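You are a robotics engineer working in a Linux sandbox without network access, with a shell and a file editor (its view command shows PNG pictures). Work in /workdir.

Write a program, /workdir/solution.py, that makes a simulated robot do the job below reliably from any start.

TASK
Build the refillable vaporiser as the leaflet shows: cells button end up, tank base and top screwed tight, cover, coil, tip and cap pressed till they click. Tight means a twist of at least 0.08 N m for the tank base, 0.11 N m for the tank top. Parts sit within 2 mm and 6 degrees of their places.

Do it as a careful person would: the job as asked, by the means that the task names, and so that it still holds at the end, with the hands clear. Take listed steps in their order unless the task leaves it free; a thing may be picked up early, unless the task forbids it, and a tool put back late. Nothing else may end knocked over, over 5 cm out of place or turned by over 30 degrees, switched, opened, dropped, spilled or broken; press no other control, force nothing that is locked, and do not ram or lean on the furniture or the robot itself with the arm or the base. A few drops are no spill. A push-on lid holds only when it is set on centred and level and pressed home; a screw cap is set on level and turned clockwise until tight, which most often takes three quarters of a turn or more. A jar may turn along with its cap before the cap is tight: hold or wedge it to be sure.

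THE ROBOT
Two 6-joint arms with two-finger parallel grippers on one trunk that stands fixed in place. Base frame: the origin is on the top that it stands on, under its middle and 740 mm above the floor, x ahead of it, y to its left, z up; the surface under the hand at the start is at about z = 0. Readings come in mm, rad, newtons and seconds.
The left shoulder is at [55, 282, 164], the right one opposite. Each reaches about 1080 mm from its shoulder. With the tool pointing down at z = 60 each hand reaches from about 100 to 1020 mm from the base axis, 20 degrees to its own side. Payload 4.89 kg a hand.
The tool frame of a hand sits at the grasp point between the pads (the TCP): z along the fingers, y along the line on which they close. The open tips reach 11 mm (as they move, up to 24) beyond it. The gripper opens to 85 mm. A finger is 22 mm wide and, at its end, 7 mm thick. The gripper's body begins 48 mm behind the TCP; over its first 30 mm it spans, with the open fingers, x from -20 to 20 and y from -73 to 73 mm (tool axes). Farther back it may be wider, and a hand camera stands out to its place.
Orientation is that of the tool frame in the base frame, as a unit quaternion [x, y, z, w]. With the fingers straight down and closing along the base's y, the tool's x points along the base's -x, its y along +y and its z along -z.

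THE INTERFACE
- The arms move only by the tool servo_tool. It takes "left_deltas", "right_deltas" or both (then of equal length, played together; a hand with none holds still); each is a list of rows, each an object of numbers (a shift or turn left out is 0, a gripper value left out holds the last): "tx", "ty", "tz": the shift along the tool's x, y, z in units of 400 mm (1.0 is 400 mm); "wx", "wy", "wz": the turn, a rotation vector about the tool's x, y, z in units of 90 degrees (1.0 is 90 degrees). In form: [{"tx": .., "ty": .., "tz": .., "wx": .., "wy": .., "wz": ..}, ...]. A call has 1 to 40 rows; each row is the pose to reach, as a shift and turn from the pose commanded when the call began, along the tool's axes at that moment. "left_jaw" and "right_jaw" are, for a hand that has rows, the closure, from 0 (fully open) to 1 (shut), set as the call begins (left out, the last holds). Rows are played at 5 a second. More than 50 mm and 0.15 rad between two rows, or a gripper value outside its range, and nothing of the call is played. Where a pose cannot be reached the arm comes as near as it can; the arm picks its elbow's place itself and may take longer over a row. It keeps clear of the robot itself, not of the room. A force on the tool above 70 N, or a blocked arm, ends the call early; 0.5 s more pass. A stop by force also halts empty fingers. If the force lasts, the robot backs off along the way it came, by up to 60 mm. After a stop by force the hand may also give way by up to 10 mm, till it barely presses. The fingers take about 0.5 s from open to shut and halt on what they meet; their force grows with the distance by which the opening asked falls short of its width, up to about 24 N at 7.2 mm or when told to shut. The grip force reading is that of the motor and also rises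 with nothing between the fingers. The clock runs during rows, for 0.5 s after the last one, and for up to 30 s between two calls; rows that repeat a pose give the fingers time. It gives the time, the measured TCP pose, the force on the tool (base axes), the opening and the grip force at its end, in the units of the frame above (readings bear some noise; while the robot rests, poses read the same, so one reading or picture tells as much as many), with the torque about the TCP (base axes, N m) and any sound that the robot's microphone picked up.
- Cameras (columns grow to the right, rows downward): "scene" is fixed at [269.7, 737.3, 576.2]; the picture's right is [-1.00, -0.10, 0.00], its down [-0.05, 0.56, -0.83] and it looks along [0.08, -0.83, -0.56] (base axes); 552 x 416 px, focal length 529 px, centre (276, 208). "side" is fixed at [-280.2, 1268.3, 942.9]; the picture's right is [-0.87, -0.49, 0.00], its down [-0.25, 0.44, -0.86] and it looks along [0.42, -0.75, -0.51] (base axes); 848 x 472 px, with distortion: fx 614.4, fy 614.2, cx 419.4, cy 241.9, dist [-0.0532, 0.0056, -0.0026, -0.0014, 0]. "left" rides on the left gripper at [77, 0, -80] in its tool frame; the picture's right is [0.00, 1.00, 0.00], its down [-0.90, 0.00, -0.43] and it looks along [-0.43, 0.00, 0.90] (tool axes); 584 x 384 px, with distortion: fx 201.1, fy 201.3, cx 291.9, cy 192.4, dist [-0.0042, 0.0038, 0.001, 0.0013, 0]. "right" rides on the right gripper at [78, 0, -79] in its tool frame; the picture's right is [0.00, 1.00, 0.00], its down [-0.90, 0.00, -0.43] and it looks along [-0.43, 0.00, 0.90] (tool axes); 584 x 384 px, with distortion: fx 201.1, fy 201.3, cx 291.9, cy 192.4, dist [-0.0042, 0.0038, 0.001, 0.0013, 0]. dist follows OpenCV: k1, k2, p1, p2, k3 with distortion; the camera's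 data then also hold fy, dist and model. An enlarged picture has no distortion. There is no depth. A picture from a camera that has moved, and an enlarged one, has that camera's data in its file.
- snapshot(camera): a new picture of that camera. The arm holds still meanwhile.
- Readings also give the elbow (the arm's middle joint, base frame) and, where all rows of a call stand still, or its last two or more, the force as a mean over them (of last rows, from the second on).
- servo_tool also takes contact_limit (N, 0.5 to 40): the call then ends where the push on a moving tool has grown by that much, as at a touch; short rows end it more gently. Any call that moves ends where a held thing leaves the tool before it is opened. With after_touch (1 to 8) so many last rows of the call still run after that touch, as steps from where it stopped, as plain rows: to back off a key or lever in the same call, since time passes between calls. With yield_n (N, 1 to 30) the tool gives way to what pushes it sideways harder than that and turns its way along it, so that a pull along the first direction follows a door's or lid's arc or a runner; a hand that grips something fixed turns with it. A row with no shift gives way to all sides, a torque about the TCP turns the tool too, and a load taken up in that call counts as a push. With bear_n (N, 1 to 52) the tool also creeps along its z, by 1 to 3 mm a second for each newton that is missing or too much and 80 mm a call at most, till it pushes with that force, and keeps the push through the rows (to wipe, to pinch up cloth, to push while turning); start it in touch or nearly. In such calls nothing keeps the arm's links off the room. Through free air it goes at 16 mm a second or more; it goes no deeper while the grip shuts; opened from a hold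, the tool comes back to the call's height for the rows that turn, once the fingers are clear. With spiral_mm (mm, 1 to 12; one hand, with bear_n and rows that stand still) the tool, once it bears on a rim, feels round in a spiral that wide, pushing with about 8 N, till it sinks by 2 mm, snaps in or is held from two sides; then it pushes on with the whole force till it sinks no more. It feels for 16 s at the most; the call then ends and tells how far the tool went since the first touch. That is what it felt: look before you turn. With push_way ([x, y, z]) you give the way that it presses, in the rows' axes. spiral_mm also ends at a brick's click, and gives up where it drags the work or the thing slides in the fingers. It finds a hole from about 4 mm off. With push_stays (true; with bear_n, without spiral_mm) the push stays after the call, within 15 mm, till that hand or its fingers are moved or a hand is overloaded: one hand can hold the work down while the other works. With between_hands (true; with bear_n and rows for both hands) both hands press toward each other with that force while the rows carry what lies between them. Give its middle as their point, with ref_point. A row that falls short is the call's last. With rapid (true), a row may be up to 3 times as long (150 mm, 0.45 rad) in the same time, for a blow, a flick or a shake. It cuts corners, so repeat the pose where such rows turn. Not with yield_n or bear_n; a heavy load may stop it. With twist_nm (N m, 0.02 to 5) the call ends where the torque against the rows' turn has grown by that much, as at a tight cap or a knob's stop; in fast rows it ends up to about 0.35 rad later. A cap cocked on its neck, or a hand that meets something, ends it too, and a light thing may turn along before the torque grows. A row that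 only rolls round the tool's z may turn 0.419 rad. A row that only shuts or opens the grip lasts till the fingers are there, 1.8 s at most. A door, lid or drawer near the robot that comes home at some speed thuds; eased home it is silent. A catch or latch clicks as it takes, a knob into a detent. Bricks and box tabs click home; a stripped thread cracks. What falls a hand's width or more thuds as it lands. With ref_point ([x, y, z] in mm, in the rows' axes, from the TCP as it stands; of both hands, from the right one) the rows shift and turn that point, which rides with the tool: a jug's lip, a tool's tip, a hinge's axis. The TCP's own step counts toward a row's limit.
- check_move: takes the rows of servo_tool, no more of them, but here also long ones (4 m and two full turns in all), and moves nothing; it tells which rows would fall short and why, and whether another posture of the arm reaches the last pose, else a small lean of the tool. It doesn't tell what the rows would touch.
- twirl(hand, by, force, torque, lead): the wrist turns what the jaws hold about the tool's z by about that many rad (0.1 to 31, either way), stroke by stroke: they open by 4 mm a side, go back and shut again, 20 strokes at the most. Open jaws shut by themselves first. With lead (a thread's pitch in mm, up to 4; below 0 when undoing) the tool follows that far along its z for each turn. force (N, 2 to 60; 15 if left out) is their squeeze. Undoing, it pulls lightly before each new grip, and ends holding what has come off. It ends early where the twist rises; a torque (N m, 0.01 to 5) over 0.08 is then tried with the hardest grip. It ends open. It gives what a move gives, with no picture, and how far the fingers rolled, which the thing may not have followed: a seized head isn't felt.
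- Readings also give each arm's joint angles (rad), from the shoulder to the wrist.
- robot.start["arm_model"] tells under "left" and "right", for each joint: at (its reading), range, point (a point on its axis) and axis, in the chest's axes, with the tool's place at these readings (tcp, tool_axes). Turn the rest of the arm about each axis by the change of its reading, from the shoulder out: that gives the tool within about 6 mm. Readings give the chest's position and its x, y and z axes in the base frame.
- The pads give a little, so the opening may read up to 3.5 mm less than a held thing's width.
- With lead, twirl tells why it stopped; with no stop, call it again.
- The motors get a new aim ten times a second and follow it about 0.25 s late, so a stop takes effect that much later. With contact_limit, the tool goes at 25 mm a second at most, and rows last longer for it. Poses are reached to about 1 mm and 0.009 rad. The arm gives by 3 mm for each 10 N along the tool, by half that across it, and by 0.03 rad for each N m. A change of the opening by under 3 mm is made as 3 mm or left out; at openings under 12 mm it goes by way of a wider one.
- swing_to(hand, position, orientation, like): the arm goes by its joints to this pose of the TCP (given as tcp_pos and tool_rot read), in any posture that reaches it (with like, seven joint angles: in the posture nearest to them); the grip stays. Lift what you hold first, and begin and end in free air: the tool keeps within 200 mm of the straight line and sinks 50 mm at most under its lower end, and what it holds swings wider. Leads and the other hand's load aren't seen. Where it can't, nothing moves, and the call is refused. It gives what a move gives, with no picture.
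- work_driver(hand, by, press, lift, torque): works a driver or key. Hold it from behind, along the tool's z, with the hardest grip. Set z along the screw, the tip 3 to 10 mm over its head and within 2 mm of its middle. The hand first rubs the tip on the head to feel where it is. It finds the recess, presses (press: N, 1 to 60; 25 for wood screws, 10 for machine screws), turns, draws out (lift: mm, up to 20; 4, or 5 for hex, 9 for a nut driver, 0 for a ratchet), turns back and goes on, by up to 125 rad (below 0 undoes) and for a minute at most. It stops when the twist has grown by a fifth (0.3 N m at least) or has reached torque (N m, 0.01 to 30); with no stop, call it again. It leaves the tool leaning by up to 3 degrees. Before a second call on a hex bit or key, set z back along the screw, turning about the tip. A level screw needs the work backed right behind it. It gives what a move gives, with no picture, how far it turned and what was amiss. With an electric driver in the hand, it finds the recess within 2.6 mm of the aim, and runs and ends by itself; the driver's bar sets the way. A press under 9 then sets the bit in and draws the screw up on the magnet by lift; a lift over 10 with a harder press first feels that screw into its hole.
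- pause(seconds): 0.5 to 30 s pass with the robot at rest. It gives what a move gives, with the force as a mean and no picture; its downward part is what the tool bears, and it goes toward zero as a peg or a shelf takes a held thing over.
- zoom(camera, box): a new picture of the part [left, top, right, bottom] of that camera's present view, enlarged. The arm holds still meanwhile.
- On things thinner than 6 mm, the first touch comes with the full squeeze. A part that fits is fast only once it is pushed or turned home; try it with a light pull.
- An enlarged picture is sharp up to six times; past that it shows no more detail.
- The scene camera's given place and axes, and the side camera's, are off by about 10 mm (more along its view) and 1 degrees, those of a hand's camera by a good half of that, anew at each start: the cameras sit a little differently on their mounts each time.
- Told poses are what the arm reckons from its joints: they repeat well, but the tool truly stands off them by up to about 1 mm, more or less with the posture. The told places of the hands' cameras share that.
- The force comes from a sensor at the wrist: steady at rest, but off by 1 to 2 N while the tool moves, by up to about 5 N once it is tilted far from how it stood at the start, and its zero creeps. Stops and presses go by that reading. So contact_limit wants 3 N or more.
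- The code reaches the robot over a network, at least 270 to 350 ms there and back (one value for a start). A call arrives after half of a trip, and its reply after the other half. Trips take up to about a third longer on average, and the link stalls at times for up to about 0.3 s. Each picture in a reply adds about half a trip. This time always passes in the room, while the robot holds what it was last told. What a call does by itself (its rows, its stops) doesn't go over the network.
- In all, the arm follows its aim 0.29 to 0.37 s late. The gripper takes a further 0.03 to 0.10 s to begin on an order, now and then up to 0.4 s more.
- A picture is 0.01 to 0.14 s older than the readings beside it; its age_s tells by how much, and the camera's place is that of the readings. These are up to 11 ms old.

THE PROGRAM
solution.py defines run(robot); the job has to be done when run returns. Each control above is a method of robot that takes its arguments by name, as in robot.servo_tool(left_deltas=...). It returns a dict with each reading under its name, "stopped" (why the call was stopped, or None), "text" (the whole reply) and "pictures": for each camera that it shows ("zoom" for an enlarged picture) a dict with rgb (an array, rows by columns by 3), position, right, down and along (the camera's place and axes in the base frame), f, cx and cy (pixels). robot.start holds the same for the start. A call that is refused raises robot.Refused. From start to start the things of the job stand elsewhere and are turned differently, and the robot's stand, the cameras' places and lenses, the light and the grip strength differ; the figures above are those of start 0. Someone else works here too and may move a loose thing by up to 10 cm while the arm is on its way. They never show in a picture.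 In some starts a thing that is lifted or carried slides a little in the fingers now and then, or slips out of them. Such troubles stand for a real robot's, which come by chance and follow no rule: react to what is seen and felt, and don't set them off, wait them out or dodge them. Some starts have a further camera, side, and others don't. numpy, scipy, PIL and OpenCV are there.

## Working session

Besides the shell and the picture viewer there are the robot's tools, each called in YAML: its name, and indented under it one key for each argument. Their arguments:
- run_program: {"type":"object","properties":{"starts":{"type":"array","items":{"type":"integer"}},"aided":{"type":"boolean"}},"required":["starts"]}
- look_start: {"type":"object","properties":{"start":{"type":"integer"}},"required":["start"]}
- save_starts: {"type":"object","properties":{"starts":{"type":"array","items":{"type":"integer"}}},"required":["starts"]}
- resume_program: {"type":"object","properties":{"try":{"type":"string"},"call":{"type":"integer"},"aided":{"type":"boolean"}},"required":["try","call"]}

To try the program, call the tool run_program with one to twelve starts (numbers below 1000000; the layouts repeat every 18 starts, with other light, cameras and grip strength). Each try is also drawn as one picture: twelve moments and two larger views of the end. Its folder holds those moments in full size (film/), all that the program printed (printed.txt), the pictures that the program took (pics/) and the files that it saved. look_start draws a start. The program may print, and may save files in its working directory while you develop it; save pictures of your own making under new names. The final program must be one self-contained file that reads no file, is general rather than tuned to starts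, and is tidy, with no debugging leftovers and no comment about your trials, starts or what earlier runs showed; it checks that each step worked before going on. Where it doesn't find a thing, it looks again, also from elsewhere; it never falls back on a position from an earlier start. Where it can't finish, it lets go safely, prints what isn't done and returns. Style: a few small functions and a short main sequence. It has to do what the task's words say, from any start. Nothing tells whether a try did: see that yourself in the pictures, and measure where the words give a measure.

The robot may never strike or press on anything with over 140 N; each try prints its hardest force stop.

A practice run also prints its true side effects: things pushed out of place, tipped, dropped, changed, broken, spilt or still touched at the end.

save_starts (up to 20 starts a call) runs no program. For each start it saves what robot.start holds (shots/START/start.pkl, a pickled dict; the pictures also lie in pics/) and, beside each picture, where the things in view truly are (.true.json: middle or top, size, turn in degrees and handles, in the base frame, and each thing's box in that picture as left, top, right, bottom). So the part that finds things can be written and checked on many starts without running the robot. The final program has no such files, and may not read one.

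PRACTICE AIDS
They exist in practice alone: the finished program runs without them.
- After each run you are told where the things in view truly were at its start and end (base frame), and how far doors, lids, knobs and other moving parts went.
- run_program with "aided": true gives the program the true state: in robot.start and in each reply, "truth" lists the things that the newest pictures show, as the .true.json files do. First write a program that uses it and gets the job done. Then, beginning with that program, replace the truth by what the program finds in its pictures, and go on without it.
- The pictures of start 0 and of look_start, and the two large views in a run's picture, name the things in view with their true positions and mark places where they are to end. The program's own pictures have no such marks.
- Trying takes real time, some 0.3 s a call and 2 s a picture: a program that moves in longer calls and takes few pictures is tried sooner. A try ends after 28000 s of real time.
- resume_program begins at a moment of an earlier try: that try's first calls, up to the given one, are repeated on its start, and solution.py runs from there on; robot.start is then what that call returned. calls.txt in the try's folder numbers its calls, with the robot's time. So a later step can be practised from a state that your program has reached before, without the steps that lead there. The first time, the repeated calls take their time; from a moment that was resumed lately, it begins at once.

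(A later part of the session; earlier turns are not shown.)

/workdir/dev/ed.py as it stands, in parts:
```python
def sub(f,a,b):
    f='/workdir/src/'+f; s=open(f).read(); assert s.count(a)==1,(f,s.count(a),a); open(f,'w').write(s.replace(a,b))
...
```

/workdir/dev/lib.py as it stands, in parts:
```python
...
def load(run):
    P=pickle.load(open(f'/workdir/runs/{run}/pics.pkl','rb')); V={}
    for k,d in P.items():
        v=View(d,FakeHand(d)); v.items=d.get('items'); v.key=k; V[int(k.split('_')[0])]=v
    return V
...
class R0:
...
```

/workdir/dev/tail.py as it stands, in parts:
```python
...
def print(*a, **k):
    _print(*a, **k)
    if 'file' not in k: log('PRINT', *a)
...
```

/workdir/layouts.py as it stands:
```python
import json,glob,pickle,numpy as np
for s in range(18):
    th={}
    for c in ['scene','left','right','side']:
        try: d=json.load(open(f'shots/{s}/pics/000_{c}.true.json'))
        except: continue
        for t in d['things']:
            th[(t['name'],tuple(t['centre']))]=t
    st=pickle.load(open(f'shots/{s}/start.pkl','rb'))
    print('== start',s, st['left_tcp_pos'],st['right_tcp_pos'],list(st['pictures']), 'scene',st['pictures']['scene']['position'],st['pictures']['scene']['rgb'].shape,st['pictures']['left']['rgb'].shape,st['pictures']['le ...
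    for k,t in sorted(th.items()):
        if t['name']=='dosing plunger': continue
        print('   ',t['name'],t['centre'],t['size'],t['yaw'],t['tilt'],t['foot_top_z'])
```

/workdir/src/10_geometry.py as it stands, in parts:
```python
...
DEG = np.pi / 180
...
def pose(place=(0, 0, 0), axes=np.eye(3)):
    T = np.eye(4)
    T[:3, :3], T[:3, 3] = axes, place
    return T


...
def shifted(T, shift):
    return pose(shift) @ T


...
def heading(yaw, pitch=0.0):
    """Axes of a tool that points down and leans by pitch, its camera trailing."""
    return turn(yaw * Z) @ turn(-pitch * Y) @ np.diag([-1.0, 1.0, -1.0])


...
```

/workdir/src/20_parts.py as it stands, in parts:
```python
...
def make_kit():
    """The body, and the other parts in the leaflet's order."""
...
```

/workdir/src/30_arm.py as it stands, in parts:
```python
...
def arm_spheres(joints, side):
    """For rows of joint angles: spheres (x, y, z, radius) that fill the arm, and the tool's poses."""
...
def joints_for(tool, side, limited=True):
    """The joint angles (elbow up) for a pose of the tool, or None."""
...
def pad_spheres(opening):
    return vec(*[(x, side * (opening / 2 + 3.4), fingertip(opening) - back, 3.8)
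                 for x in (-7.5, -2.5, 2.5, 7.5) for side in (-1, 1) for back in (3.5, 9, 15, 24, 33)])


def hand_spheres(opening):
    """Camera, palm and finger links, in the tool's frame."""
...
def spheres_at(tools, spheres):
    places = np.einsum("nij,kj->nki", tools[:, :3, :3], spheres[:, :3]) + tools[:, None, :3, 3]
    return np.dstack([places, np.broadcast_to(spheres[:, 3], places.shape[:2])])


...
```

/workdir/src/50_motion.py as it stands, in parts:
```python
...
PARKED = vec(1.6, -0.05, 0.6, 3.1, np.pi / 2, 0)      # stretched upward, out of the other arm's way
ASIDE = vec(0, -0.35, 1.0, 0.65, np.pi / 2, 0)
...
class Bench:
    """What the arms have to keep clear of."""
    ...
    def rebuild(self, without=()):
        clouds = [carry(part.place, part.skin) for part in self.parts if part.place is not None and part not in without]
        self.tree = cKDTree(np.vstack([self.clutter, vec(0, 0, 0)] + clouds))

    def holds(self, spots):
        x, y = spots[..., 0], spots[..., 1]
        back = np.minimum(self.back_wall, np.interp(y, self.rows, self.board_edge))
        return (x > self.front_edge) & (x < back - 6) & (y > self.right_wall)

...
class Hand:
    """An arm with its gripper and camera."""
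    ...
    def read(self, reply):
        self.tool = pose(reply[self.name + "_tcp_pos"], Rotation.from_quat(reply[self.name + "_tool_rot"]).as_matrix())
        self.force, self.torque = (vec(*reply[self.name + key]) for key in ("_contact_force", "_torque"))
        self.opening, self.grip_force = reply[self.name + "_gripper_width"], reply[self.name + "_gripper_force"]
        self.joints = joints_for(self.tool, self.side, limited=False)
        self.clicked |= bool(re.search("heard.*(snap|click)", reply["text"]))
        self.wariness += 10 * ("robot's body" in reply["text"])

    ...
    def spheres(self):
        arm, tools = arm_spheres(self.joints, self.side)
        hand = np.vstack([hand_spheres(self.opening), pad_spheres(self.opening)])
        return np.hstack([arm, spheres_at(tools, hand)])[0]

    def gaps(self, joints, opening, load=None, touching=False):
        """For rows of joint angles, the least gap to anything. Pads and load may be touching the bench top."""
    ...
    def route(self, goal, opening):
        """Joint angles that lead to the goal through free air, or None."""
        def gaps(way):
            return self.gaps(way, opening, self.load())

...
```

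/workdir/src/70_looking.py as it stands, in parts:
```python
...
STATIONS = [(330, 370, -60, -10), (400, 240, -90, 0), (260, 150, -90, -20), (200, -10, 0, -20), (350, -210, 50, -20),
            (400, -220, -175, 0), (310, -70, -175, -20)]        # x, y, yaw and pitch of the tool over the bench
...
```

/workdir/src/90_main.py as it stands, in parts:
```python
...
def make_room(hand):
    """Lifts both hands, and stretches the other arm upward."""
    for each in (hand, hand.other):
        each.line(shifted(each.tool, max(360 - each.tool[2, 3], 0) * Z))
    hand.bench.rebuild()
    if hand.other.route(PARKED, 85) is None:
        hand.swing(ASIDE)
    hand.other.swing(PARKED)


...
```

```bash
cd /workdir && cat dev/p2.py dev/lib.py dev/tail.py dev/show.sh dev/sb.sh dev/ed.py; ls dev runs | head -100
```

```text
exec(open('/workdir/dev/lib.py').read())
import time
for k in map(int,sys.argv[1:]):
    b,L,R=scene(k); t0=time.time(); out=[]; body=b.parts[0]
    st=pickle.load(open(f'/workdir/shots/{k}/start.pkl','rb')); b0=Bench(make_kit()); b0.rebuild(); R0.start=st; l,r=Hand(R0,'left',b0),Hand(R0,'right',b0); l.other,r.other=r,l
    for h in (l,r): h.joints=joints_for(shifted(h.tool,max(360-h.tool[2,3],0)*Z),h.side,False)
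    w=r.route(PARKED,85); out.append('park %s'%(None if w is None else len(w)))
    b.rebuild([body]); w=workable(L,body.place,4)
    for p in list(b.parts):
        if p is body and w: continue
        try:
            for i in range(4):
                b.rebuild([p]); lookouts(L,carry(p.place,p.middle),0); g=choose_grasp(L,p)
                if g.for_building: break
                T=landing(L,g); p.place=T@g.hold; out.append("%s %s %.0f>%.0f"%(p.name.split()[-1],p.place[:2,3].round().astype(int).tolist(),np.degrees(np.arcsin(-g.tool[2,0])),g.pitch/DEG))
                if p is body: break
            if p is not body:
                S=seat_pose(L,body,p)
                if p.twist: out.append('roll %.1f %.1f'%free_roll(L,S))
        except Setback as e: out.append('FAIL '+str(e))
        if p is not body: body.absorb(p); b.parts.remove(p)
    print(k,round(time.time()-t0),' | '.join(out),flush=True)
import glob,pickle,sys
exec(''.join(open(f).read() for f in sorted(glob.glob('/workdir/src/*.py'))))
np.set_printoptions(precision=2, suppress=True, linewidth=200)
class FakeHand:
    def __init__(s,d): s.tool,s.mount,s.opening,s.name=d['tool'],d['mount'],d['opening'],d['hand']
def load(run):
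    P=pickle.load(open(f'/workdir/runs/{run}/pics.pkl','rb')); V={}
    for k,d in P.items():
        v=View(d,FakeHand(d)); v.items=d.get('items'); v.key=k; V[int(k.split('_')[0])]=v
    return V
def overlay(view,items,scale=2):
    im=cv2.resize(view.rgb[:,:,::-1],None,fx=scale,fy=scale,interpolation=cv2.INTER_CUBIC)
    for pieces,T in items:
        for q in view.trace(pieces,inv(view.camera)@T)[1]:
            cv2.circle(im,tuple(np.round((q+.5)*scale-.5).astype(int).tolist()),1,(255,0,255),-1)
    return im
def profile(views,T,rmax,z0,z1,res=.1):
    """edge energy of circles (r,z) about T's axis: geometric mean over views"""
    rs=np.arange(0,rmax,res); zs=np.arange(z0,z1,res); a=circle(90); out=[]
    for v in views:
        m=np.zeros((len(zs),len(rs)))
        for i,z in enumerate(zs):
            P=np.stack([rs[:,None]*np.cos(a),rs[:,None]*np.sin(a),np.full((len(rs),len(a)),z)],-1)
            px=v.project(carry(T,P)); n=unit(np.roll(px,-1,1)-np.roll(px,1,1))[...,::-1]*(1,-1)
            g=norm(v.colours(px+n*.7,1.0)-v.colours(px-n*.7,1.0),axis=-1); t=norm(v.colours(px+n[...,::-1]*(.7,-.7),1.0)-v.colours(px-n[...,::-1]*(.7,-.7),1.0),axis=-1)
            m[i]=(np.maximum(g-2*t,0)/(g+4)*v.shows(px)).mean(1)
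        out.append(m)
    m=np.mean(out,0)
    pk=(m==ndimage.maximum_filter(m,7))&(m>.08)
    L=sorted([(round(zs[i],1),round(rs[j],1),round(m[i,j],2)) for i,j in zip(*np.nonzero(pk)) if rs[j]>1.5],key=lambda t:-t[2])[:24]
    return m,sorted(L)
class R0:
    start={'text':'','pictures':{n:dict(rgb=np.zeros((384,584,3)),f=201.1,cx=292,cy=192) for n in('left','right')}}
for n in('left','right'):
    R0.start.update({n+'_tcp_pos':[400,0,300],n+'_tool_rot':[0,1,0,0],n+'_contact_force':[0,0,0],n+'_torque':[0,0,0],n+'_gripper_width':85,n+'_gripper_force':0})
def fake():
    b=Bench(make_kit()); b.rebuild(); L,R=Hand(R0,'left',b),Hand(R0,'right',b); L.other,R.other=R,L; L.joints=ASIDE; R.joints=PARKED; return b,L,R
import json
RUNS=sorted(glob.glob('/workdir/runs/019_*')+glob.glob('/workdir/runs/020_*'))
def dataset(k):
    b,L,R=fake(); R.joints=ASIDE; run=RUNS[k]; P=pickle.load(open(run+'/pics.pkl','rb')); out={}
    for key,d in P.items():
        L.tool=d['tool']; L.opening=d['opening']; L.joints=joints_for(L.tool,1,False)
        v=View(d,L); v.key=key; out.setdefault(key.split('_')[1].split()[0],[]).append(v)
    T={}
    for t in json.load(open(run+'/truth.json')):
        if not any(norm(vec(*t['centre'])-u['centre'])<4 for u in T.get(t['name'],[])): T.setdefault(t['name'],[]).append(t)
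    return b,L,R,out,T
TRUTH_NAME = {'body': 'vaporiser body', 'first cell': 'battery cell', 'second cell': 'battery cell', 'cover': 'cell cover', 'coil': 'heating coil', 'tube': 'tank tube'}
def truth_of(T,p): return T[TRUTH_NAME.get(p.name,p.name)][-1 if p.name=='second cell' else 0]
def scene(k):
    b,L,R=fake(); d=pickle.load(open(f'/workdir/dev/scene{k}.pkl','rb')); b.parts=make_kit(); vars(b).update(d['bench']); b.level=0; L.mount=d['mount']
    for p in b.parts: p.place=d['places'][p.name]
    return b,L,R
def loadrun(name):
    d=glob.glob(f'/workdir/runs/{name}*')[0]; M=pickle.load(open(d+'/meta.pkl','rb')); b,L,R=fake(); V={}
    fits=[m for m in M if 'fit' in m]; L.mount=fits[0]['mount'] if fits else NOMINAL_MOUNT
    files=sorted(glob.glob(d+'/pics/*_zoom.png'),key=lambda f:int(f.split('/')[-1].split('_')[0]))
    class Lazy(dict):
        def __missing__(s,n):
            m=metas[n]; L.tool,L.opening,L.joints,R.joints=m['tool'],m['opening'],m['joints'],m['other']
            v=View(dict(m,rgb=cv2.imread(files[V.ns.index(n)])[:,:,::-1]),L); v.n=n; s[n]=v; return v
    metas={m['n']:m for m in M if 'n' in m}; V=Lazy(); V.ns=sorted(metas)
    assert len(files)==len(V.ns),(len(files),len(V.ns))
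    b.tint=table_tint([V[n] for n in V.ns[:20]])
    return b,L,V,fits
def built(upto):
    body,*parts=make_kit()
    for p in parts[:upto]: body.absorb(p)
    return body
def part_named(n): return next(p for p in make_kit() if p.name==n)


# ======================= dev logging
import pickle, time, functools, traceback
np.set_printoptions(precision=2, suppress=True, linewidth=200)
LOG = open('log.txt', 'w'); META = []; KEPT = [0]; STATE = {}
def log(*a): print(*a, file=LOG, flush=True)
_print = print
def print(*a, **k):
    _print(*a, **k)
    if 'file' not in k: log('PRINT', *a)
def keep(name, view, items=()):
    im = view.rgb[:, :, ::-1].copy()
    for pieces, T in items:
        for q in view.trace(pieces, inv(view.camera) @ T)[1]:
            x, y = np.round(q).astype(int)
            if 0 <= x < im.shape[1] and 0 <= y < im.shape[0]: im[y, x] = (255, 0, 255)
    cv2.imwrite(f'k{KEPT[0]:03d}_{name}_{view.n}.jpg'.replace(' ', '_'), im, [1, 90]); KEPT[0] += 1
    return KEPT[0] - 1
def extra(reply):
    return ' | '.join(l for l in reply['text'].split('\n') if not re.match(r'^(t:|left_|right_|chest|head pan|(left|right) joints allow|truth)', l))
class Logged:
    def __init__(s, robot): s.r = robot; s.start = robot.start; s.Refused = robot.Refused; s.n = 0; s.truth = {}; s.h = 'left'; s.note(robot.start)
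    def note(s, r):
        for t in r.get('truth') or []: s.truth.setdefault(t['name'], []).append((s.n, t))
    def __getattr__(s, name):
        def call(**k):
            try: r = getattr(s.r, name)(**k)
            except s.Refused as e: log('   REFUSED', name, e); raise
            s.n += 1; s.note(r)
            if name in ('zoom', 'snapshot'): return r
            h = k.get('hand') or ('left' if 'left_deltas' in k else 'right' if 'right_deltas' in k else s.h); s.h = h
            opts = ' '.join(f"{a.split('_')[-1] if a.endswith('jaw') else a.split('_')[0]}={85 * (1 - b) if a.endswith('jaw') else b:.3g}" for a, b in k.items() if not a.endswith('deltas') and not isinstance(b, str))
            f = lambda v: ' '.join(f'{x:g}' for x in v)
            log(f"   #{s.n} t{r['t']:.0f} {h[0]}{len(k.get(h + '_deltas', []))} {opts} p {f(r[h + '_tcp_pos'])} F {f(r[h + '_contact_force'])} Tz {r[h + '_torque'][2]} w {r[h + '_gripper_width']} {r[h + '_gripper_force']} {re.sub(r'[(].*?[)]: |the force on the tool |; the commanded pose[^|]*', '', extra(r).replace("hand out of reach, approached as far as the arm can", "SHORT"))[:130]}")
            return r
        return call
_vi = View.__init__
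def _view_init(s, picture, hand):
    _vi(s, picture, hand); s.n = hand.robot.n
    META.append(dict(n=s.n, f=s.focal, cx=s.centre[0] + .5, cy=s.centre[1] + .5, tool=s.tool, opening=s.opening, joints=hand.joints, other=hand.other.joints))
View.__init__ = _view_init
def brief(T): return 'None' if T is None else f"{T[:3, 3].round(1)} yaw {np.degrees(yaw_of(T[:3, 0])):.1f} z{T[:3, 2].round(3).tolist()}"
TN = {'body': 'vaporiser body', 'first cell': 'battery cell', 'second cell': 'battery cell', 'cover': 'cell cover', 'coil': 'heating coil', 'tube': 'tank tube'}
def versus(part, T):
    seen = STATE['robot'].truth.get(TN.get(part.name, part.name))
    if not seen or T is None: return ''
    c = carry(T, part.middle if part.name != 'body' else 38 * Z); n = seen[-1][0]
    t = min((t for m, t in seen if m == n), key=lambda t: norm(vec(*t['centre']) - c))
    return f"(vs truth@{n} {(c - t['centre']).round(1)} tilt {t.get('tilt')} yaw {t.get('yaw')})"
def wrap(name, after=None):
    f = globals()[name]
    @functools.wraps(f)
    def g(*a, **k):
        STATE['in'] = STATE.get('in', []) + [name]; t0 = time.process_time()
        if after is None: log(name.upper(), *[x.name for x in a if isinstance(x, Part)], f'cpu {t0:.0f}')
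        try: r = f(*a, **k)
        finally: STATE['in'] = STATE['in'][:-1]
        if after: after(r, *a, **k)
        return r
    globals()[name] = g
def _identify(r, views, part, spots, reach):
    if STATE['in'][-1] in ('measure', 'find_parts'): log(f'  identify {part.name} {r[0][1]:.2f}', brief(r[0][0]), versus(part, r[0][0])); META.append(dict(identify=STATE['in'][-1], part=part.name, built=len(part.pieces), views=[v.n for v in views], spots=spots, result=r[0], truth=STATE['robot'].truth.get(TN.get(part.name, part.name), [])[-2:]))
def _fit(r, views, part, guess, leeway, *a, **k):
    where = STATE['in'][-1]
    if where == 'measure': STATE.setdefault('fits', []).append(r)
    elif where != 'calibrate':
        ks = [keep(where + '_' + part.name, v, [(part.pieces, r[0])]) for v in views]
        d = r[0] @ pose(part.middle) - guess @ pose(part.middle)
        if where == 'sight_hold': d = inv(views[0].tool) @ d
        log(f'  fit k{ks} {where} {part.name} borne {r[1]:.2f} moved {d[:3, 3].round(2)} {np.degrees(norm(rotation_vector(r[0][:3, :3] @ guess[:3, :3].T))):.1f}deg ->', brief(r[0]), versus(part, r[0]))
        META.append(dict(fit=where, part=part.name, built=len(part.pieces), views=[v.n for v in views], guess=guess, result=r[0], borne=r[1], mount=views[0].hand.mount))
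def _measure(T, views, part, point):
    fits = STATE.pop('fits', []); ks = [keep('inspect_' + part.name, v, [(part.pieces, T)] * (T is not None)) for v in views]
    log(f'  measure k{ks} {part.name}', ' '.join(f'{np.degrees(np.arccos(np.clip(S[2, 2], -1, 1))):.0f}:{b:.2f}' for S, b in fits), brief(T), versus(part, T))
wrap('measure', _measure); wrap('identify', _identify); wrap('fit', _fit)
wrap('search', lambda r, views, part, *a, **k: STATE['in'][-1] != 'identify' and log(f"  search {STATE['in'][-1]} {part.name} {r[1]:.2f} off {(r[0] - a[0])[:3, 3].round(1)} n {views[0].n}"))
wrap('calibrate', lambda r, hand, *a: log('  calibrate', brief(r[0]), r[1], 'mount', hand.mount[:3, 3]))
wrap('check_hold', lambda r, hand: log(f'  slide {r:.1f}'))
wrap('choose_grasp', lambda g, *a: log(f'  grasp building={g.for_building} pitch {np.degrees(np.arcsin(-g.tool[2, 0])):.0f}>{g.pitch / DEG:.0f} w {g.width:.1f} at {g.tool[:3, 3].round(1)} yaw {np.degrees(yaw_of(g.tool[:3, 1])) - 90:.0f}'))
for name in DEV_WRAPPED: wrap(name)
_run = run
def run(robot):
    STATE['robot'] = robot = Logged(robot)
    try: _run(robot)
    except Exception: log(traceback.format_exc()); raise
    finally: pickle.dump(META, open('meta.pkl', 'wb')); log('END cpu', time.process_time())
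#!/bin/bash
# dev/show.sh RUN FROM TO : condensed log between call numbers
awk -v a=$2 -v b=$3 '{ if (match($0,/^   #[0-9]+/)) n=substr($1,2)+0; if (n>=a && n<=b) print }' /workdir/runs/$1/log.txt | grep -v -E '^(SIGHT_HOLD|CHECK_HOLD|SIGHT_SEAT|FASTEN|LAY)|^STILL' | sed -E 's/\(left hand\).*asked.*//; s/ cpu [0-9]+//; s/ z\[0.0, 0.0, 1.0\]//; s/ +/ /g; s/stopped in row [0-9]+ \(left hand\)://; s/ Tz -?0.0[0-4]?( |$)/ /' | cut -c1-170
#!/bin/bash
# setbacks with call numbers
awk '{ if (match($0,/^   #[0-9]+/)) n=substr($1,2)+0; if ($0 ~ /PRINT|REFUSED|thud|crack|out of reach|left the tool/) print n": "substr($0,1,150) }' /workdir/runs/$1/log.txt | sed -E 's/ +/ /g'
def sub(f,a,b):
    f='/workdir/src/'+f; s=open(f).read(); assert s.count(a)==1,(f,s.count(a),a); open(f,'w').write(s.replace(a,b))
def func(f,name,new):
    import re
    f='/workdir/src/'+f; s=open(f).read()
    m=re.search(r'^def '+name+r'\(.*?(?=\n\n\n|\Z)',s,re.S|re.M); assert m,name
    open(f,'w').write(s[:m.start()]+new.strip('\n')+s[m.end():]+('' if s[m.end():] else '\n'))
dev:
M006.pkl
build.sh
c1.py
c2.py
c3.py
c4.py
c5.py
c6.py
c7.py
cal1.py
cal2.py
cal_005_start15_left_cam.pkl
cal_005_start15_left_tcp.pkl
cal_005_start15_right_cam.pkl
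cal_005_start15_right_tcp.pkl
cal_005_start3_left_cam.pkl
cal_005_start3_left_tcp.pkl
cal_005_start3_right_cam.pkl
cal_005_start3_right_tcp.pkl
col.py
crops.py
dbg.py
e1.py
e2.py
e3.py
ed.py
explib.py
h1.py
h2.py
kin.py
ks.py
lib.py
m1.py
mosaic.py
mount0.npy
mount1.npy
mount10.npy
mount11.npy
mount12.npy
mount13.npy
mount14.npy
mount15.npy
mount16.npy
mount17.npy
mount2.npy
mount3.npy
mount4.npy
mount5.npy
mount6.npy
mount7.npy
mount8.npy
mount9.npy
ortho.py
p1.py
p2.py
p3.py
p4.py
s1.py
s2.py
s3.py
sb.sh
scene0.pkl
scene1.pkl
scene10.pkl
scene11.pkl
scene12.pkl
scene13.pkl
scene14.pkl
scene15.pkl
scene16.pkl
scene17.pkl
scene2.pkl
scene3.pkl
scene4.pkl
scene5.pkl
scene6.pkl
scene7.pkl
scene8.pkl
scene9.pkl
sheet.py
show.sh
stations.py
t1.py
t2.py
t3.py
t4.py
tail.py
tail_a.py
tail_b.py
tail_probe.py
vis0.py
x1.py
x2.py
x3.py
x4.py

runs:
002_start0
003_start0
```

```bash
cd /workdir && cat dev/tail_probe.py dev/s2.py; dev/show.sh 026_start7 1 14; python3 layouts.py | head -60
```

```text
import pickle
def run(robot):
    body, *parts = make_kit()
    bench = Bench([body, *parts])
    hand, other = Hand(robot, "left", bench), Hand(robot, "right", bench)
    hand.other, other.other = other, hand
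    bench.rebuild(); make_room(hand)
    hand.travel(pose((300, 200, 250), heading(-1.0)), 45)
    rng = np.random.default_rng(1); out = []
    while len(out) < 420:
        mode = len(out) % 3
        if mode < 2:
            a, r = rng.uniform(0, 2 * np.pi), rng.uniform(90, 330)
            p = vec(60 + r * np.cos(a), 420 + r * np.sin(a), rng.uniform(10, 220))
            if p[1] > 440 or p[0] < -80: continue
        else:
            a, r = rng.uniform(-2.2, 2.2), rng.uniform(40, 200)
            p = vec(r * np.cos(a), r * np.sin(a), rng.uniform(10, 200))
        T = pose(p, heading(rng.uniform(0, 6.28), rng.choice([0, 0, 0, -20, -40, -55, -70, 20, 35]) * DEG))
        j = joints_for(T, 1, limited=False)
        if norm(arm_spheres(j, 1)[1][0] - T) > 1 or abs(j[5]) > 2.98 or not .35 < j[4] < 2.75 or not -1.05 < j[3] < 4.65: continue
        way = hand.joints + (j - hand.joints) * (1 - np.linspace(1, 0, 41)[1:, None] ** 1.6)
        try:
            r = robot.check_move(left_deltas=hand.rows(arm_spheres(way, 1)[1]))
        except robot.Refused as e:
            r = dict(text='REFUSED ' + str(e))
        out.append((way, r['text']))
    pickle.dump((out, other.joints), open('probe.pkl', 'wb'))
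    for w, t in out[:4]: print(t[:500])
exec(open('/workdir/dev/lib.py').read())
import collections
out,oj=pickle.load(open('/workdir/runs/024_start2/probe.pkl','rb'))
b,L,R=fake(); R.joints=oj; b.level=-500; b.board_edge[:]=5000; b.back_wall=5000; b.right_wall=-5000
print(collections.Counter(re.search(r'\(row \d+: ([^;]*)',t).group(1) if 'row ' in t and 'fall' in t else t[:40] for w,t in out))
def parts(j):
    arm,tools=arm_spheres(j,1); hand=spheres_at(tools,hand_spheres(45))[0]; pads=spheres_at(tools,pad_spheres(45))[0]; a=arm[0]
    mov={'upper':a[4:11],'fore':a[14:22],'w1':a[22:26],'w2':a[26:28],'w3':a[28:],'cam':hand[:2],'palm':hand[2:],'pad':pads}
    fix={'shoulder':a[:3],'col':a[3:4],'upper':a[4:11],'fore':a[14:22],'mastfoot':MAST[:2],'base':MAST[2:4],'bar':MAST[4:13],'pole':MAST[13:]}
    skip={('upper','shoulder'),('upper','col'),('upper','upper'),('upper','fore'),('fore','fore'),('fore','upper'),('w1','fore'),('w2','fore'),('w3','fore')}
    return {(m,f):gap_between(mov[m],fix[f]) for m in mov for f in fix if (m,f) not in skip}
ok=collections.defaultdict(list); bad=[]
for w,t in out:
    m=re.search(r'\(row (\d+): ([^;]*)',t); k=int(m.group(1))-1 if m else 40
    for j in w[max(0,k-6):k]:
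        for key,g in parts(j).items(): ok[key].append(g)
    if m: bad.append((w[k],w[k-1],m.group(2)))
low={k:min(v) for k,v in ok.items()}
print({k:round(v) for k,v in low.items() if v<70})
rows=collections.defaultdict(list)
for j,jp,why in bad:
    p=parts(j); key=min(p,key=lambda k:p[k]-low[k])
    rows[why[:30],key].append((round(p[key]),round(j[2],2),round(L.gaps(j[None],45)[0])))
for k,v in rows.items(): print(k,len(v),'gap',np.percentile([x[0] for x in v],[0,50,90,100]),'elbow',np.percentile([x[1] for x in v],[0,50,100]),'mine',np.percentile([x[2] for x in v],[0,50,90,100]))
pickle.dump(bad,open('/tmp/bad.pkl','wb'))
 #1 t1 l2 p 466.7 86.7 362.1 F 0 0 0.1 w 85.3 0.0 
 #2 t3 r4 p 616.3 -479.7 360.3 F -0.2 -0.4 -0.4 w 85.3 0.1 
 #3 t7 r40 p 671.9 -223.2 546.2 F 2 -4.1 -3.8 w 85.3 0.7 stops so far: 1, the hardest at 78 N | stopped in row 13 passed its limit at 78 N (the readings are from after
PRINT Setback: the right arm fell short: stopped in row 13 (right hand): the force on the tool passed its limit at 78 N (the readings are from after the stop); the comman
RECOVER
MAKE_ROOM
 #4 t8 l2 p 466.7 86.7 362.1 F 0 0.1 0 w 85.3 0.1 stops so far: 1, the hardest at 78 N
 #5 t10 r2 p 671 -225.3 545.1 F 0 -0.7 -0.8 Tz 0.14 w 85.3 0.2 stops so far: 1, the hardest at 78 N
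 #6 t11 r34 p 672.3 -222.2 548.5 F 0.4 -2.2 0.2 Tz 0.11 w 85.3 1.1 stops so far: 2, the hardest at 101 N | stopped in row 4 passed its limit at 101 N (the readings are fr
PRINT Setback: the right arm fell short: stopped in row 4 (right hand): the force on the tool passed its limit at 101 N (the readings are from after the stop); the comman
RECOVER
MAKE_ROOM
 #7 t13 l2 p 466.8 86.7 362 F -0.4 -0.2 0.4 w 85.3 0.1 stops so far: 2, the hardest at 101 N
 #8 t14 r2 p 671.4 -223 546.8 F -1.8 -5.2 -3.8 Tz -0.07 w 85.3 0.2 stops so far: 2, the hardest at 101 N
 #9 t16 r34 p 672 -222.2 546.5 F -0.7 -7.3 -3.7 Tz -0.08 w 85.3 1.0 stops so far: 3, the hardest at 101 N | stopped in row 3 passed its limit at 79 N (the readings are fr
PRINT Setback: the right arm fell short: stopped in row 3 (right hand): the force on the tool passed its limit at 79 N (the readings are from after the stop); the command
RECOVER
MAKE_ROOM
 #10 t17 l2 p 466.5 87.1 362.2 F -0.4 0.1 0.1 w 85.3 0.1 stops so far: 3, the hardest at 101 N
 #11 t18 r2 p 671.8 -222.4 546 F -1.8 -7.9 -4.3 Tz -0.11 w 85.3 1.1 stops so far: 3, the hardest at 101 N
 #12 t20 r34 p 672.7 -221.4 546.5 F -1.8 -8.1 -3.8 Tz -0.11 w 85.3 0.8 stops so far: 4, the hardest at 101 N | stopped in row 3 passed its limit at 81 N (the readings are
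PRINT Setback: the right arm fell short: stopped in row 3 (right hand): the force on the tool passed its limit at 81 N (the readings are from after the stop); the command
RECOVER
MAKE_ROOM
 #13 t21 l2 p 466.6 86.4 362.1 F -0.2 0.1 0.2 w 85.3 0.1 stops so far: 4, the hardest at 101 N
 #14 t23 r2 p 672.4 -221.6 546.1 F -1.9 -7.1 -4.8 Tz -0.11 w 85.3 0.8 stops so far: 4, the hardest at 101 N
== start 0 [490.9, 271.7, 360.0] [461.8, -109.7, 374.4] ['scene', 'right', 'left', 'side'] scene [269.7 737.3 576.2] (416, 552, 3) (384, 584, 3) 201.1 [-0.0, 0.2, 164.1]
    air ring [334.0, -79.0, 17.0] [31.0, 31.0, 7.0] -89.0 1 [13.0, 21.0]
    battery cell [287.0, 39.0, 33.0] [18.0, 18.0, 65.0] -77.0 0 [0.0, 65.0]
    battery cell [327.0, 284.0, 33.0] [18.0, 18.0, 65.0] 132.0 0 [0.0, 65.0]
    cell cover [447.0, 291.0, 8.0] [51.0, 32.0, 16.0] -8.0 0 [0.0, 16.0]
    drip tip [105.0, -83.0, 8.0] [15.0, 15.0, 22.0] 130.0 90 [0.0, 15.0]
    dust cap [233.0, -22.0, 7.0] [21.0, 21.0, 14.0] 60.0 0 [0.0, 14.0]
    heating coil [405.0, 29.0, 6.0] [12.0, 12.0, 27.0] -63.0 90 [0.0, 12.0]
    leaflet [618.0, 68.0, 133.0] [420.0, 193.0, 265.0] -94.0 0 [0.0, 265.0]
    seal ring [334.0, -131.0, 16.0] [29.0, 29.0, 4.0] -90.0 0 [14.0, 18.0]
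    tank base [245.0, -107.0, 15.0] [30.0, 30.0, 30.0] 160.0 0 [0.0, 31.0]
    tank top [467.0, -205.0, 12.0] [30.0, 30.0, 24.0] 139.0 0 [0.0, 24.0]
    tank tube [252.0, 110.0, 13.0] [28.0, 28.0, 26.0] 132.0 0 [0.0, 26.0]
    vaporiser body [365.0, 113.0, 38.0] [84.0, 32.0, 76.0] 58.0 0 [0.0, 76.0]
== start 1 [622.2, 356.9, 279.2] [540.7, -149.1, 296.0] ['scene', 'right', 'left', 'side'] scene [ 84.3 770.3 673.8] (416, 552, 3) (384, 584, 3) 201.1 [0.0, 0.1, 164.0]
    air ring [334.0, -79.0, 17.0] [31.0, 31.0, 7.0] -90.0 0 [14.0, 21.0]
    battery cell [329.0, 11.0, 33.0] [18.0, 18.0, 65.0] 93.0 0 [0.0, 65.0]
    battery cell [425.0, 213.0, 33.0] [18.0, 18.0, 65.0] -91.0 0 [0.0, 65.0]
    cell cover [214.0, 199.0, 8.0] [51.0, 32.0, 16.0] -77.0 0 [0.0, 16.0]
    drip tip [234.0, 15.0, 8.0] [15.0, 15.0, 22.0] -9.0 90 [0.0, 15.0]
    dust cap [269.0, -71.0, 7.0] [21.0, 21.0, 14.0] -162.0 0 [0.0, 14.0]
    heating coil [290.0, 100.0, 6.0] [12.0, 12.0, 27.0] 17.0 90 [0.0, 12.0]
    leaflet [594.0, 117.0, 133.0] [420.0, 193.0, 265.0] -86.0 0 [0.0, 265.0]
    seal ring [334.0, -131.0, 16.0] [29.0, 29.0, 4.0] -90.0 0 [14.0, 18.0]
    tank base [376.0, -287.0, 15.0] [30.0, 30.0, 30.0] -95.0 0 [0.0, 31.0]
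    tank top [429.0, 10.0, 12.0] [30.0, 30.0, 24.0] -152.0 0 [0.0, 24.0]
    tank tube [470.0, -156.0, 13.0] [28.0, 28.0, 26.0] 4.0 0 [0.0, 26.0]
    vaporiser body [407.0, 107.0, 38.0] [84.0, 32.0, 76.0] 155.0 0 [0.0, 76.0]
== start 2 [621.3, 224.8, 276.0] [622.7, -333.9, 323.1] ['scene', 'right', 'left', 'side'] scene [239.3 672.4 665.6] (416, 552, 3) (384, 584, 3) 201.1 [0.1, 0.1, 163.9]
    air ring [334.0, -79.0, 17.0] [31.0, 31.0, 7.0] -90.0 0 [14.0, 21.0]
    battery cell [272.0, 200.0, 33.0] [18.0, 18.0, 65.0] 115.0 0 [0.0, 65.0]
    battery cell [408.0, 95.0, 33.0] [18.0, 18.0, 65.0] -95.0 0 [0.0, 65.0]
    cell cover [447.0, -12.0, 8.0] [51.0, 32.0, 16.0] 94.0 0 [0.0, 16.0]
    drip tip [364.0, 141.0, 8.0] [15.0, 15.0, 22.0] -123.0 90 [0.0, 15.0]
    dust cap [274.0, -237.0, 7.0] [21.0, 21.0, 14.0] 28.0 0 [0.0, 14.0]
    heating coil [300.0, 27.0, 6.0] [12.0, 12.0, 27.0] -60.0 90 [0.0, 12.0]
    leaflet [614.0, 41.0, 133.0] [420.0, 193.0, 265.0] -89.0 0 [0.0, 265.0]
    seal ring [334.0, -131.0, 16.0] [29.0, 29.0, 4.0] -90.0 0 [14.0, 18.0]
    tank base [353.0, -220.0, 15.0] [30.0, 30.0, 30.0] -71.0 0 [0.0, 31.0]
    tank top [574.0, -209.0, 12.0] [30.0, 30.0, 24.0] -86.0 0 [0.0, 24.0]
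    tank tube [470.0, 67.0, 13.0] [28.0, 28.0, 26.0] -39.0 0 [0.0, 26.0]
    vaporiser body [256.0, 112.0, 38.0] [84.0, 32.0, 76.0] -58.0 0 [0.0, 76.0]
== start 3 [642.8, 388.5, 328.1] [516.9, -217.5, 358.6] ['scene', 'right', 'left', 'side'] scene [-98.8   4.8 824.1] (416, 552, 3) (384, 584, 3) 201.1 [0.1, -0.1, 164.1]
    air ring [334.0, -179.0, 17.0] [31.0, 31.0, 7.0] -90.0 0 [14.0, 21.0]
    battery cell [371.0, -109.0, 33.0] [18.0, 18.0, 65.0] 137.0 0 [0.0, 65.0]
    battery cell [468.0, 135.0, 33.0] [18.0, 18.0, 65.0] 92.0 0 [0.0, 65.0]
    cell cover [289.0, 217.0, 8.0] [51.0, 32.0, 16.0] -134.0 0 [0.0, 16.0]
    drip tip [234.0, -217.0, 8.0] [15.0, 15.0, 22.0] 50.0 90 [0.0, 15.0]
    dust cap [285.0, -34.0, 7.0] [21.0, 21.0, 14.0] 38.0 0 [0.0, 14.0]
    heating coil [166.0, -203.0, 6.0] [12.0, 12.0, 27.0] 15.0 90 [0.0, 12.0]
    leaflet [608.0, 565.0, 133.0] [420.0, 193.0, 265.0] -90.0 0 [0.0, 265.0]
    seal ring [334.0, -231.0, 16.0] [29.0, 29.0, 4.0] -90.0 0 [14.0, 18.0]
    tank base [304.0, 138.0, 15.0] [30.0, 30.0, 30.0] -164.0 0 [0.0, 31.0]
    tank top [479.0, 81.0, 12.0] [30.0, 30.0, 24.0] 163.0 0 [0.0, 24.0]
    tank tube [323.0, -371.0, 13.0] [28.0, 28.0, 26.0] -66.0 0 [0.0, 26.0]
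    vaporiser body [365.0, -15.0, 38.0] [84.0, 32.0, 76.0] -148.0 0 [0.0, 76.0]
== start 4 [466.5, 84.3, 371.4] [587.8, -380.9, 354.2] ['scene', 'right', 'left', 'side'] scene [ -8.9 695.7 627.2] (416, 552, 3) (384, 584, 3) 201.1 [-0.2, -0.0, 164.0]
    air ring [284.0, -129.0, 17.0] [31.0, 31.0, 7.0] -90.0 0 [14.0, 21.0]
    battery cell [252.0, 212.0, 33.0] [18.0, 18.0, 65.0] 112.0 0 [0.0, 65.0]
    battery cell [278.0, 0.0, 33.0] [18.0, 18.0, 65.0] -154.0 0 [0.0, 65.0]Traceback (most recent call last):
  File "/workdir/layouts.py", line 13, in <module>
    print('   ',t['name'],t['centre'],t['size'],t['yaw'],t['tilt'],t['foot_top_z'])
    ~~~~~^^^^^^^^^^^^^^^^^^^^^^^^^^^^^^^^^^^^^^^^^^^^^^^^^^^^^^^^^^^^^^^^^^^^^^^^^^
BrokenPipeError: [Errno 32] Broken pipe
```

```bash
cd /workdir && ls shots | head -40; cat > dev/w1.py <<'EOF'
exec(open('/workdir/dev/lib.py').read())
for k in range(18):
    st=pickle.load(open(f'/workdir/shots/{k}/start.pkl','rb'))
    T={}
    for f in glob.glob(f'/workdir/shots/{k}/pics/*.true.json'):
        d=json.load(open(f)); d=d if isinstance(d,list) else d.get('things',d)
        for t in d: T[t['name']]=t
    a=T['air ring']['centre']; lf=T.get('leaflet',{}).get('centre')
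    b0=Bench(make_kit()); b0.rebuild(); R0.start=st; l,r=Hand(R0,'left',b0),Hand(R0,'right',b0); l.other,r.other=r,l
    s=np.vstack([l.spheres(),r.spheres()])
    print(k,st['left_tcp_pos'],st['right_tcp_pos'],'back',a[0]+405,'right',a[1]-455,'leaflet',lf,'| robot max x',round((s[:,0]+s[:,3]).max()),'min y',round((s[:,1]-s[:,3]).min()))
EOF
python3 dev/w1.py; head -3 runs/019_start25/log.txt runs/020_start25/log.txt 2>/dev/null; grep -h "#1 \|#2 " runs/02[0-9]_start*/log.txt | head -40
```

```text
0
1
10
11
12
13
14
15
16
17
2
3
4
5
6
7
8
9
0 [490.9, 271.7, 360.0] [461.8, -109.7, 374.4] back 739.0 right -534.0 leaflet [618.0, 68.0, 133.0] | robot max x 537 min y -486
1 [622.2, 356.9, 279.2] [540.7, -149.1, 296.0] back 739.0 right -534.0 leaflet [594.0, 117.0, 133.0] | robot max x 669 min y -486
2 [621.3, 224.8, 276.0] [622.7, -333.9, 323.1] back 739.0 right -534.0 leaflet [614.0, 41.0, 133.0] | robot max x 669 min y -514
3 [642.8, 388.5, 328.1] [516.9, -217.5, 358.6] back 739.0 right -634.0 leaflet [608.0, 565.0, 133.0] | robot max x 689 min y -486
4 [466.5, 84.3, 371.4] [587.8, -380.9, 354.2] back 689.0 right -584.0 leaflet [549.0, 43.0, 133.0] | robot max x 633 min y -549
5 [576.4, 400.5, 353.5] [555.8, -74.2, 334.2] back 639.0 right -634.0 leaflet [508.0, 565.0, 133.0] | robot max x 622 min y -486
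6 [463.5, 102.6, 361.1] [579.1, -367.8, 362.8] back 689.0 right -634.0 leaflet [555.0, 71.0, 133.0] | robot max x 625 min y -538
7 [466.7, 86.7, 362.1] [616.5, -479.6, 298.0] back 689.0 right -684.0 leaflet [555.0, -7.0, 133.0] | robot max x 662 min y -626
8 [567.1, 350.1, 334.3] [542.3, -143.1, 371.0] back 639.0 right -534.0 leaflet [508.0, 665.0, 133.0] | robot max x 613 min y -486
9 [560.4, -27.4, 321.9] [334.1, -337.5, 277.4] back 639.0 right -534.0 leaflet [517.0, 8.0, 133.0] | robot max x 606 min y -504
10 [331.1, 512.8, 360.4] [472.3, 45.6, 305.4] back 639.0 right -534.0 leaflet [513.0, 90.0, 133.0] | robot max x 522 min y -486
11 [387.8, -26.8, 372.0] [485.6, -514.5, 361.9] back 739.0 right -634.0 leaflet [617.0, 16.0, 133.0] | robot max x 532 min y -633
12 [467.4, 83.1, 356.9] [424.5, -367.3, 268.8] back 639.0 right -634.0 leaflet [505.0, 13.0, 133.0] | robot max x 514 min y -530
13 [444.1, 343.0, 337.9] [388.3, -6.0, 354.8] back 639.0 right -584.0 leaflet [505.0, 41.0, 133.0] | robot max x 490 min y -486
14 [474.6, -6.0, 279.9] [342.6, -444.6, 363.5] back 639.0 right -584.0 leaflet [528.0, -2.0, 133.0] | robot max x 521 min y -555
15 [462.6, 103.7, 363.6] [474.8, -299.1, 277.3] back 689.0 right -634.0 leaflet [573.0, -31.0, 133.0] | robot max x 521 min y -486
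16 [468.2, 79.5, 364.4] [565.4, -423.1, 296.2] back 639.0 right -634.0 leaflet [487.0, 3.0, 133.0] | robot max x 611 min y -580
17 [524.0, 200.3, 359.6] [558.7, -209.8, 332.1] back 689.0 right -534.0 leaflet [559.0, -3.0, 133.0] | robot max x 605 min y -486
   #1 t2 l4  p 620.8 224.6 360.6 F 0.1 -0.3 -0.1 Tz -0.01 w 85.3 0.0 
   #2 t3 r3  p 622.2 -333.9 360 F -0.2 -0.1 -0.5 Tz -0.01 w 85.3 0.1 
   #1 t1 l2  p 490.9 271.7 360 F -0.3 -0.1 -0.2 Tz 0.01 w 85.1 0.0 
   #2 t3 r2  p 461.8 -109.7 374.4 F -0.1 -0.6 0 Tz 0.01 w 85.1 0.1 
   #1 t2 l4  p 622.4 356.7 360.5 F -0.2 -1.2 -0.2 Tz 0.0 w 85.3 0.0 
   #2 t3 r4  p 540.9 -149.4 360.1 F -0.2 -0.4 0.1 Tz -0.02 w 85.3 0.2 
   #1 t1 l2  p 387.8 -26.7 372 F 0.1 0.2 -0.3 Tz 0.0 w 85.2 0.1 
   #2 t3 r2  p 485.4 -514.6 361.9 F -0.1 0.2 0.1 Tz -0.01 w 85.2 0.1 
   #1 t2 l3  p 560.5 -27.7 360.3 F -0.2 -0.4 -0.2 Tz -0.02 w 85.2 0.1 
   #2 t3 r4  p 333.8 -337.7 360 F 0.5 0.3 0 Tz 0.0 w 85.2 0.0 
   #1 t1 l2  p 490.9 271.7 360 F -0.3 -0.1 -0.2 Tz 0.01 w 85.1 0.0 
   #2 t3 r2  p 461.8 -109.7 374.4 F -0.1 -0.6 0 Tz 0.01 w 85.1 0.1 
   #1 t2 l4  p 622.5 356.8 360.4 F 0.2 -1.3 0.2 Tz -0.01 w 85.3 0.0 
   #2 t3 r4  p 540.7 -149.1 360 F -0.1 -0.2 0.3 Tz -0.02 w 85.3 0.1 
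   #1 t1 l2  p 387.8 -26.7 372 F 0.1 0.2 -0.3 Tz 0.0 w 85.2 0.1 
   #2 t3 r2  p 485.4 -514.6 361.9 F -0.1 0.2 0.1 Tz -0.01 w 85.2 0.1 
   #1 t1 l3  p 560.4 -27.6 359.7 F -0.3 0.1 -0.1 Tz -0.03 w 85.2 0.1 
   #2 t3 r4  p 333.8 -337.7 360 F 0.5 0.3 0 Tz 0.0 w 85.2 0.0 
   #1 t1 l2  p 490.9 271.7 360 F -0.1 -0.3 0.1 Tz 0.0 w 85.1 0.0 
   #2 t3 r2  p 461.8 -109.7 374.4 F 0 -0.2 0.1 Tz 0.0 w 85.1 0.1 
   #1 t2 l4  p 621.8 356.5 360.4 F 0.2 -0.8 -0.1 Tz 0.01 w 85.3 0.0 
   #2 t3 r4  p 541 -149.3 360.2 F 0 -0.4 -0.5 Tz -0.02 w 85.3 0.2 
   #1 t1 l2  p 387.8 -26.7 372 F 0 0 -0.4 Tz -0.02 w 85.2 0.1 
   #2 t3 r2  p 485.4 -514.6 361.9 F -0.1 0 0.1 Tz 0.02 w 85.2 0.1 
   #1 t1 l2  p 463.5 102.5 361.1 F 0 0 -0.2 Tz -0.01 w 85.2 0.0 
   #2 t2 r2  p 578.9 -368 362.7 F 0.7 -0.2 0 Tz -0.01 w 85.2 0.1 
   #1 t2 l3  p 560.5 -27.7 360.2 F -0.3 -0.2 -0.4 Tz -0.03 w 85.2 0.1 
   #2 t3 r4  p 333.8 -337.7 360 F 0.5 0.3 0 Tz 0.0 w 85.2 0.0 
   #1 t1 l3  p 642.4 388.2 359.9 F -0.2 0 -0.4 Tz -0.01 w 85.2 0.1 
   #2 t3 r2  p 517 -217.5 359.6 F 0.1 -0.4 -0.1 Tz 0.0 w 85.2 0.3 
   #1 t1 l2  p 466.5 84.3 371.4 F -0.1 -0.1 -0.2 Tz 0.0 w 85.1 0.2 
   #2 t3 r2  p 587.3 -381.4 360.2 F 0.2 0 0 Tz -0.01 w 85.1 0.1 
   #1 t1 l2  p 576.4 400.7 360 F 0.3 0.1 -0.3 Tz -0.02 w 85.3 0.0 
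   #2 t3 r2  p 555.9 -74.2 360.2 F -0.5 0.4 -0.2 Tz 0.0 w 85.3 0.1 
   #1 t1 l2  p 463.5 102.5 361.1 F -0.1 -0.1 -0.3 Tz 0.01 w 85.2 0.0 
   #2 t2 r2  p 578.9 -368 362.7 F 0.7 0 -0.2 Tz 0.0 w 85.2 0.1 
   #1 t1 l2  p 466.7 86.7 362.1 F 0 0 0.1 Tz 0.0 w 85.3 0.0 
   #2 t3 r4  p 616.3 -479.7 360.3 F -0.2 -0.4 -0.4 Tz 0.01 w 85.3 0.1 
   #1 t1 l3  p 560.4 -27.6 359.7 F -0.3 0.1 -0.1 Tz -0.03 w 85.2 0.1 
   #2 t3 r4  p 333.8 -337.7 360 F 0.5 0.3 0 Tz 0.0 w 85.2 0.0 
```

```bash
cd /workdir && cat > /tmp/e.py <<'EOF'
exec(open('/workdir/dev/ed.py').read())
sub('90_main.py','''    hand.bench.rebuild()
    if hand.other.route''','''    hand.bench.rebuild()
    hand.bench.admit(np.vstack([hand.spheres(), hand.other.spheres()]))
    if hand.other.route''')
sub('50_motion.py','''    def holds(self, spots):''','''    def admit(self, spheres):
        """Moves the walls back to where they leave room for spheres that are known to be free."""
        x, y, _, r = spheres.T
        self.back_wall, self.right_wall = max(self.back_wall, (x + r).max() + 4), min(self.right_wall, (y - r).min() - 4)

    def holds(self, spots):''')
EOF
python3 /tmp/e.py
cat > dev/w2.py <<'EOF'
exec(open('/workdir/dev/lib.py').read())
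for k in range(18):
    st=pickle.load(open(f'/workdir/shots/{k}/start.pkl','rb'))
    T={}
    for f in glob.glob(f'/workdir/shots/{k}/pics/*.true.json'):
        d=json.load(open(f)); d=d if isinstance(d,list) else d.get('things',d)
        for t in d: T[t['name']]=t
    a=T['air ring']['centre']
    b0=Bench(make_kit()); b0.rebuild(); R0.start=st; l,r=Hand(R0,'left',b0),Hand(R0,'right',b0); l.other,r.other=r,l
    def true_gap(h,way):
        arm,tools=arm_spheres(way,h.side); s=np.hstack([arm,spheres_at(tools,hand_spheres(85)),spheres_at(tools,pad_spheres(85))])
        return round(a[0]+405-(s[...,0]+s[...,3]).max()), round((s[...,1]-s[...,3]).min()-(a[1]-455))
    out=[]
    for h in (l,r):
        j0=h.joints; h.tool=shifted(h.tool,max(360-h.tool[2,3],0)*Z); h.joints=joints_for(h.tool,h.side,False); out.append(true_gap(h,np.linspace(j0,h.joints,5)))
    b0.admit(np.vstack([l.spheres(),r.spheres()]))
    w=r.route(PARKED,85)
    if w is None:
        w0=l.route(ASIDE,85); out.append(('aside',None if w0 is None else (len(w0),true_gap(l,w0)))); l.joints=ASIDE; l.tool=arm_spheres(ASIDE,1)[1][0]; w=r.route(PARKED,85)
    out.append(('park',None if w is None else (len(w),true_gap(r,w),round(r.gaps(w,85).min()))))
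    r.joints=PARKED; b0.level=86
    x,y,yaw,pitch=STATIONS[0]; w=l.route(joints_for(pose((x,y,250),heading(yaw*DEG,pitch*DEG)),1),85)
    out.append(('first',None if w is None else (len(w),true_gap(l,w),round(l.gaps(w,85).min()))))
    print(k,out,flush=True)
EOF
python3 dev/w2.py
```

```text
0 [(202, 730), (231, 48), ('park', (66, (231, 28), 20)), ('first', (52, (202, 716), 30))]
1 [(68, 749), (151, 48), ('park', (65, (152, 28), 20)), ('first', (46, (70, 716), 0))]
2 [(70, 683), (70, 20), ('park', (70, (69, 20), 0)), ('first', (55, (72, 683), 1))]
3 [(50, 850), (176, 148), ('park', (65, (176, 128), 20)), ('first', (44, (50, 816), 0))]
4 [(176, 592), (56, 35), ('park', (99, (56, 35), 0)), ('first', (68, (176, 592), 30))]
5 [(17, 852), (37, 148), ('park', (66, (37, 128), 20)), ('first', (42, (17, 816), 4))]
6 [(179, 661), (64, 96), ('park', (102, (64, 96), 0)), ('first', (67, (179, 661), 30))]
7 [(176, 695), (25, 58), ('park', (82, (26, 58), 0)), ('first', (68, (176, 695), 30))]
8 [(26, 749), (51, 48), ('park', (66, (51, 28), 20)), ('first', (46, (26, 716), 13))]
9 [(32, 430), (257, 29), ('park', (107, (77, 28), 20)), ('first', (73, (33, 430), 20))]
10 [(262, 628), (116, 48), ('park', (67, (117, 28), 20)), ('first', (28, (231, 628), 30))]
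11 [(290, 531), (207, 1), ('park', (88, (114, 1), 0)), ('first', (79, (275, 531), 30))]
12 [(125, 641), (166, 104), ('park', (76, (75, 104), 0)), ('first', (68, (125, 641), 30))]
13 [(149, 784), (198, 98), ('park', (65, (198, 78), 20)), ('first', (45, (149, 766), 30))]
14 [(117, 501), (251, 29), ('park', (90, (143, 29), 0)), ('first', (74, (115, 502), 30))]
15 [(180, 662), (166, 148), ('park', (68, (146, 123), 15)), ('first', (67, (180, 662), 30))]
16 [(125, 638), (26, 54), ('park', (101, (28, 54), 0)), ('first', (69, (125, 638), 30))]
17 [(119, 658), (84, 48), ('park', (65, (84, 28), 20)), ('first', (58, (119, 658), 30))]
```

```bash
cd /workdir && grep -n "body" runs/026_start3/log.txt | grep -v "fit\|search\|identify\|measure" | head -8 | cut -c1-300; grep -n "SHORT" runs/026_start7/log.txt | head -12 | cut -c1-260; grep -h "robot's body" runs/026_start3/calls.txt | head -2 | cut -c1-600
```

```text
40:INSPECT body cpu 45
45:SIGHT_SEAT body first cell cpu 47
69:LAY body first cell cpu 49
71:STILL_THERE body cpu 49
80:FASTEN body first cell cpu 49
82:TAMP body first cell cpu 49
90:SIGHT_SEAT body second cell cpu 49
114:LAY body second cell cpu 51
```

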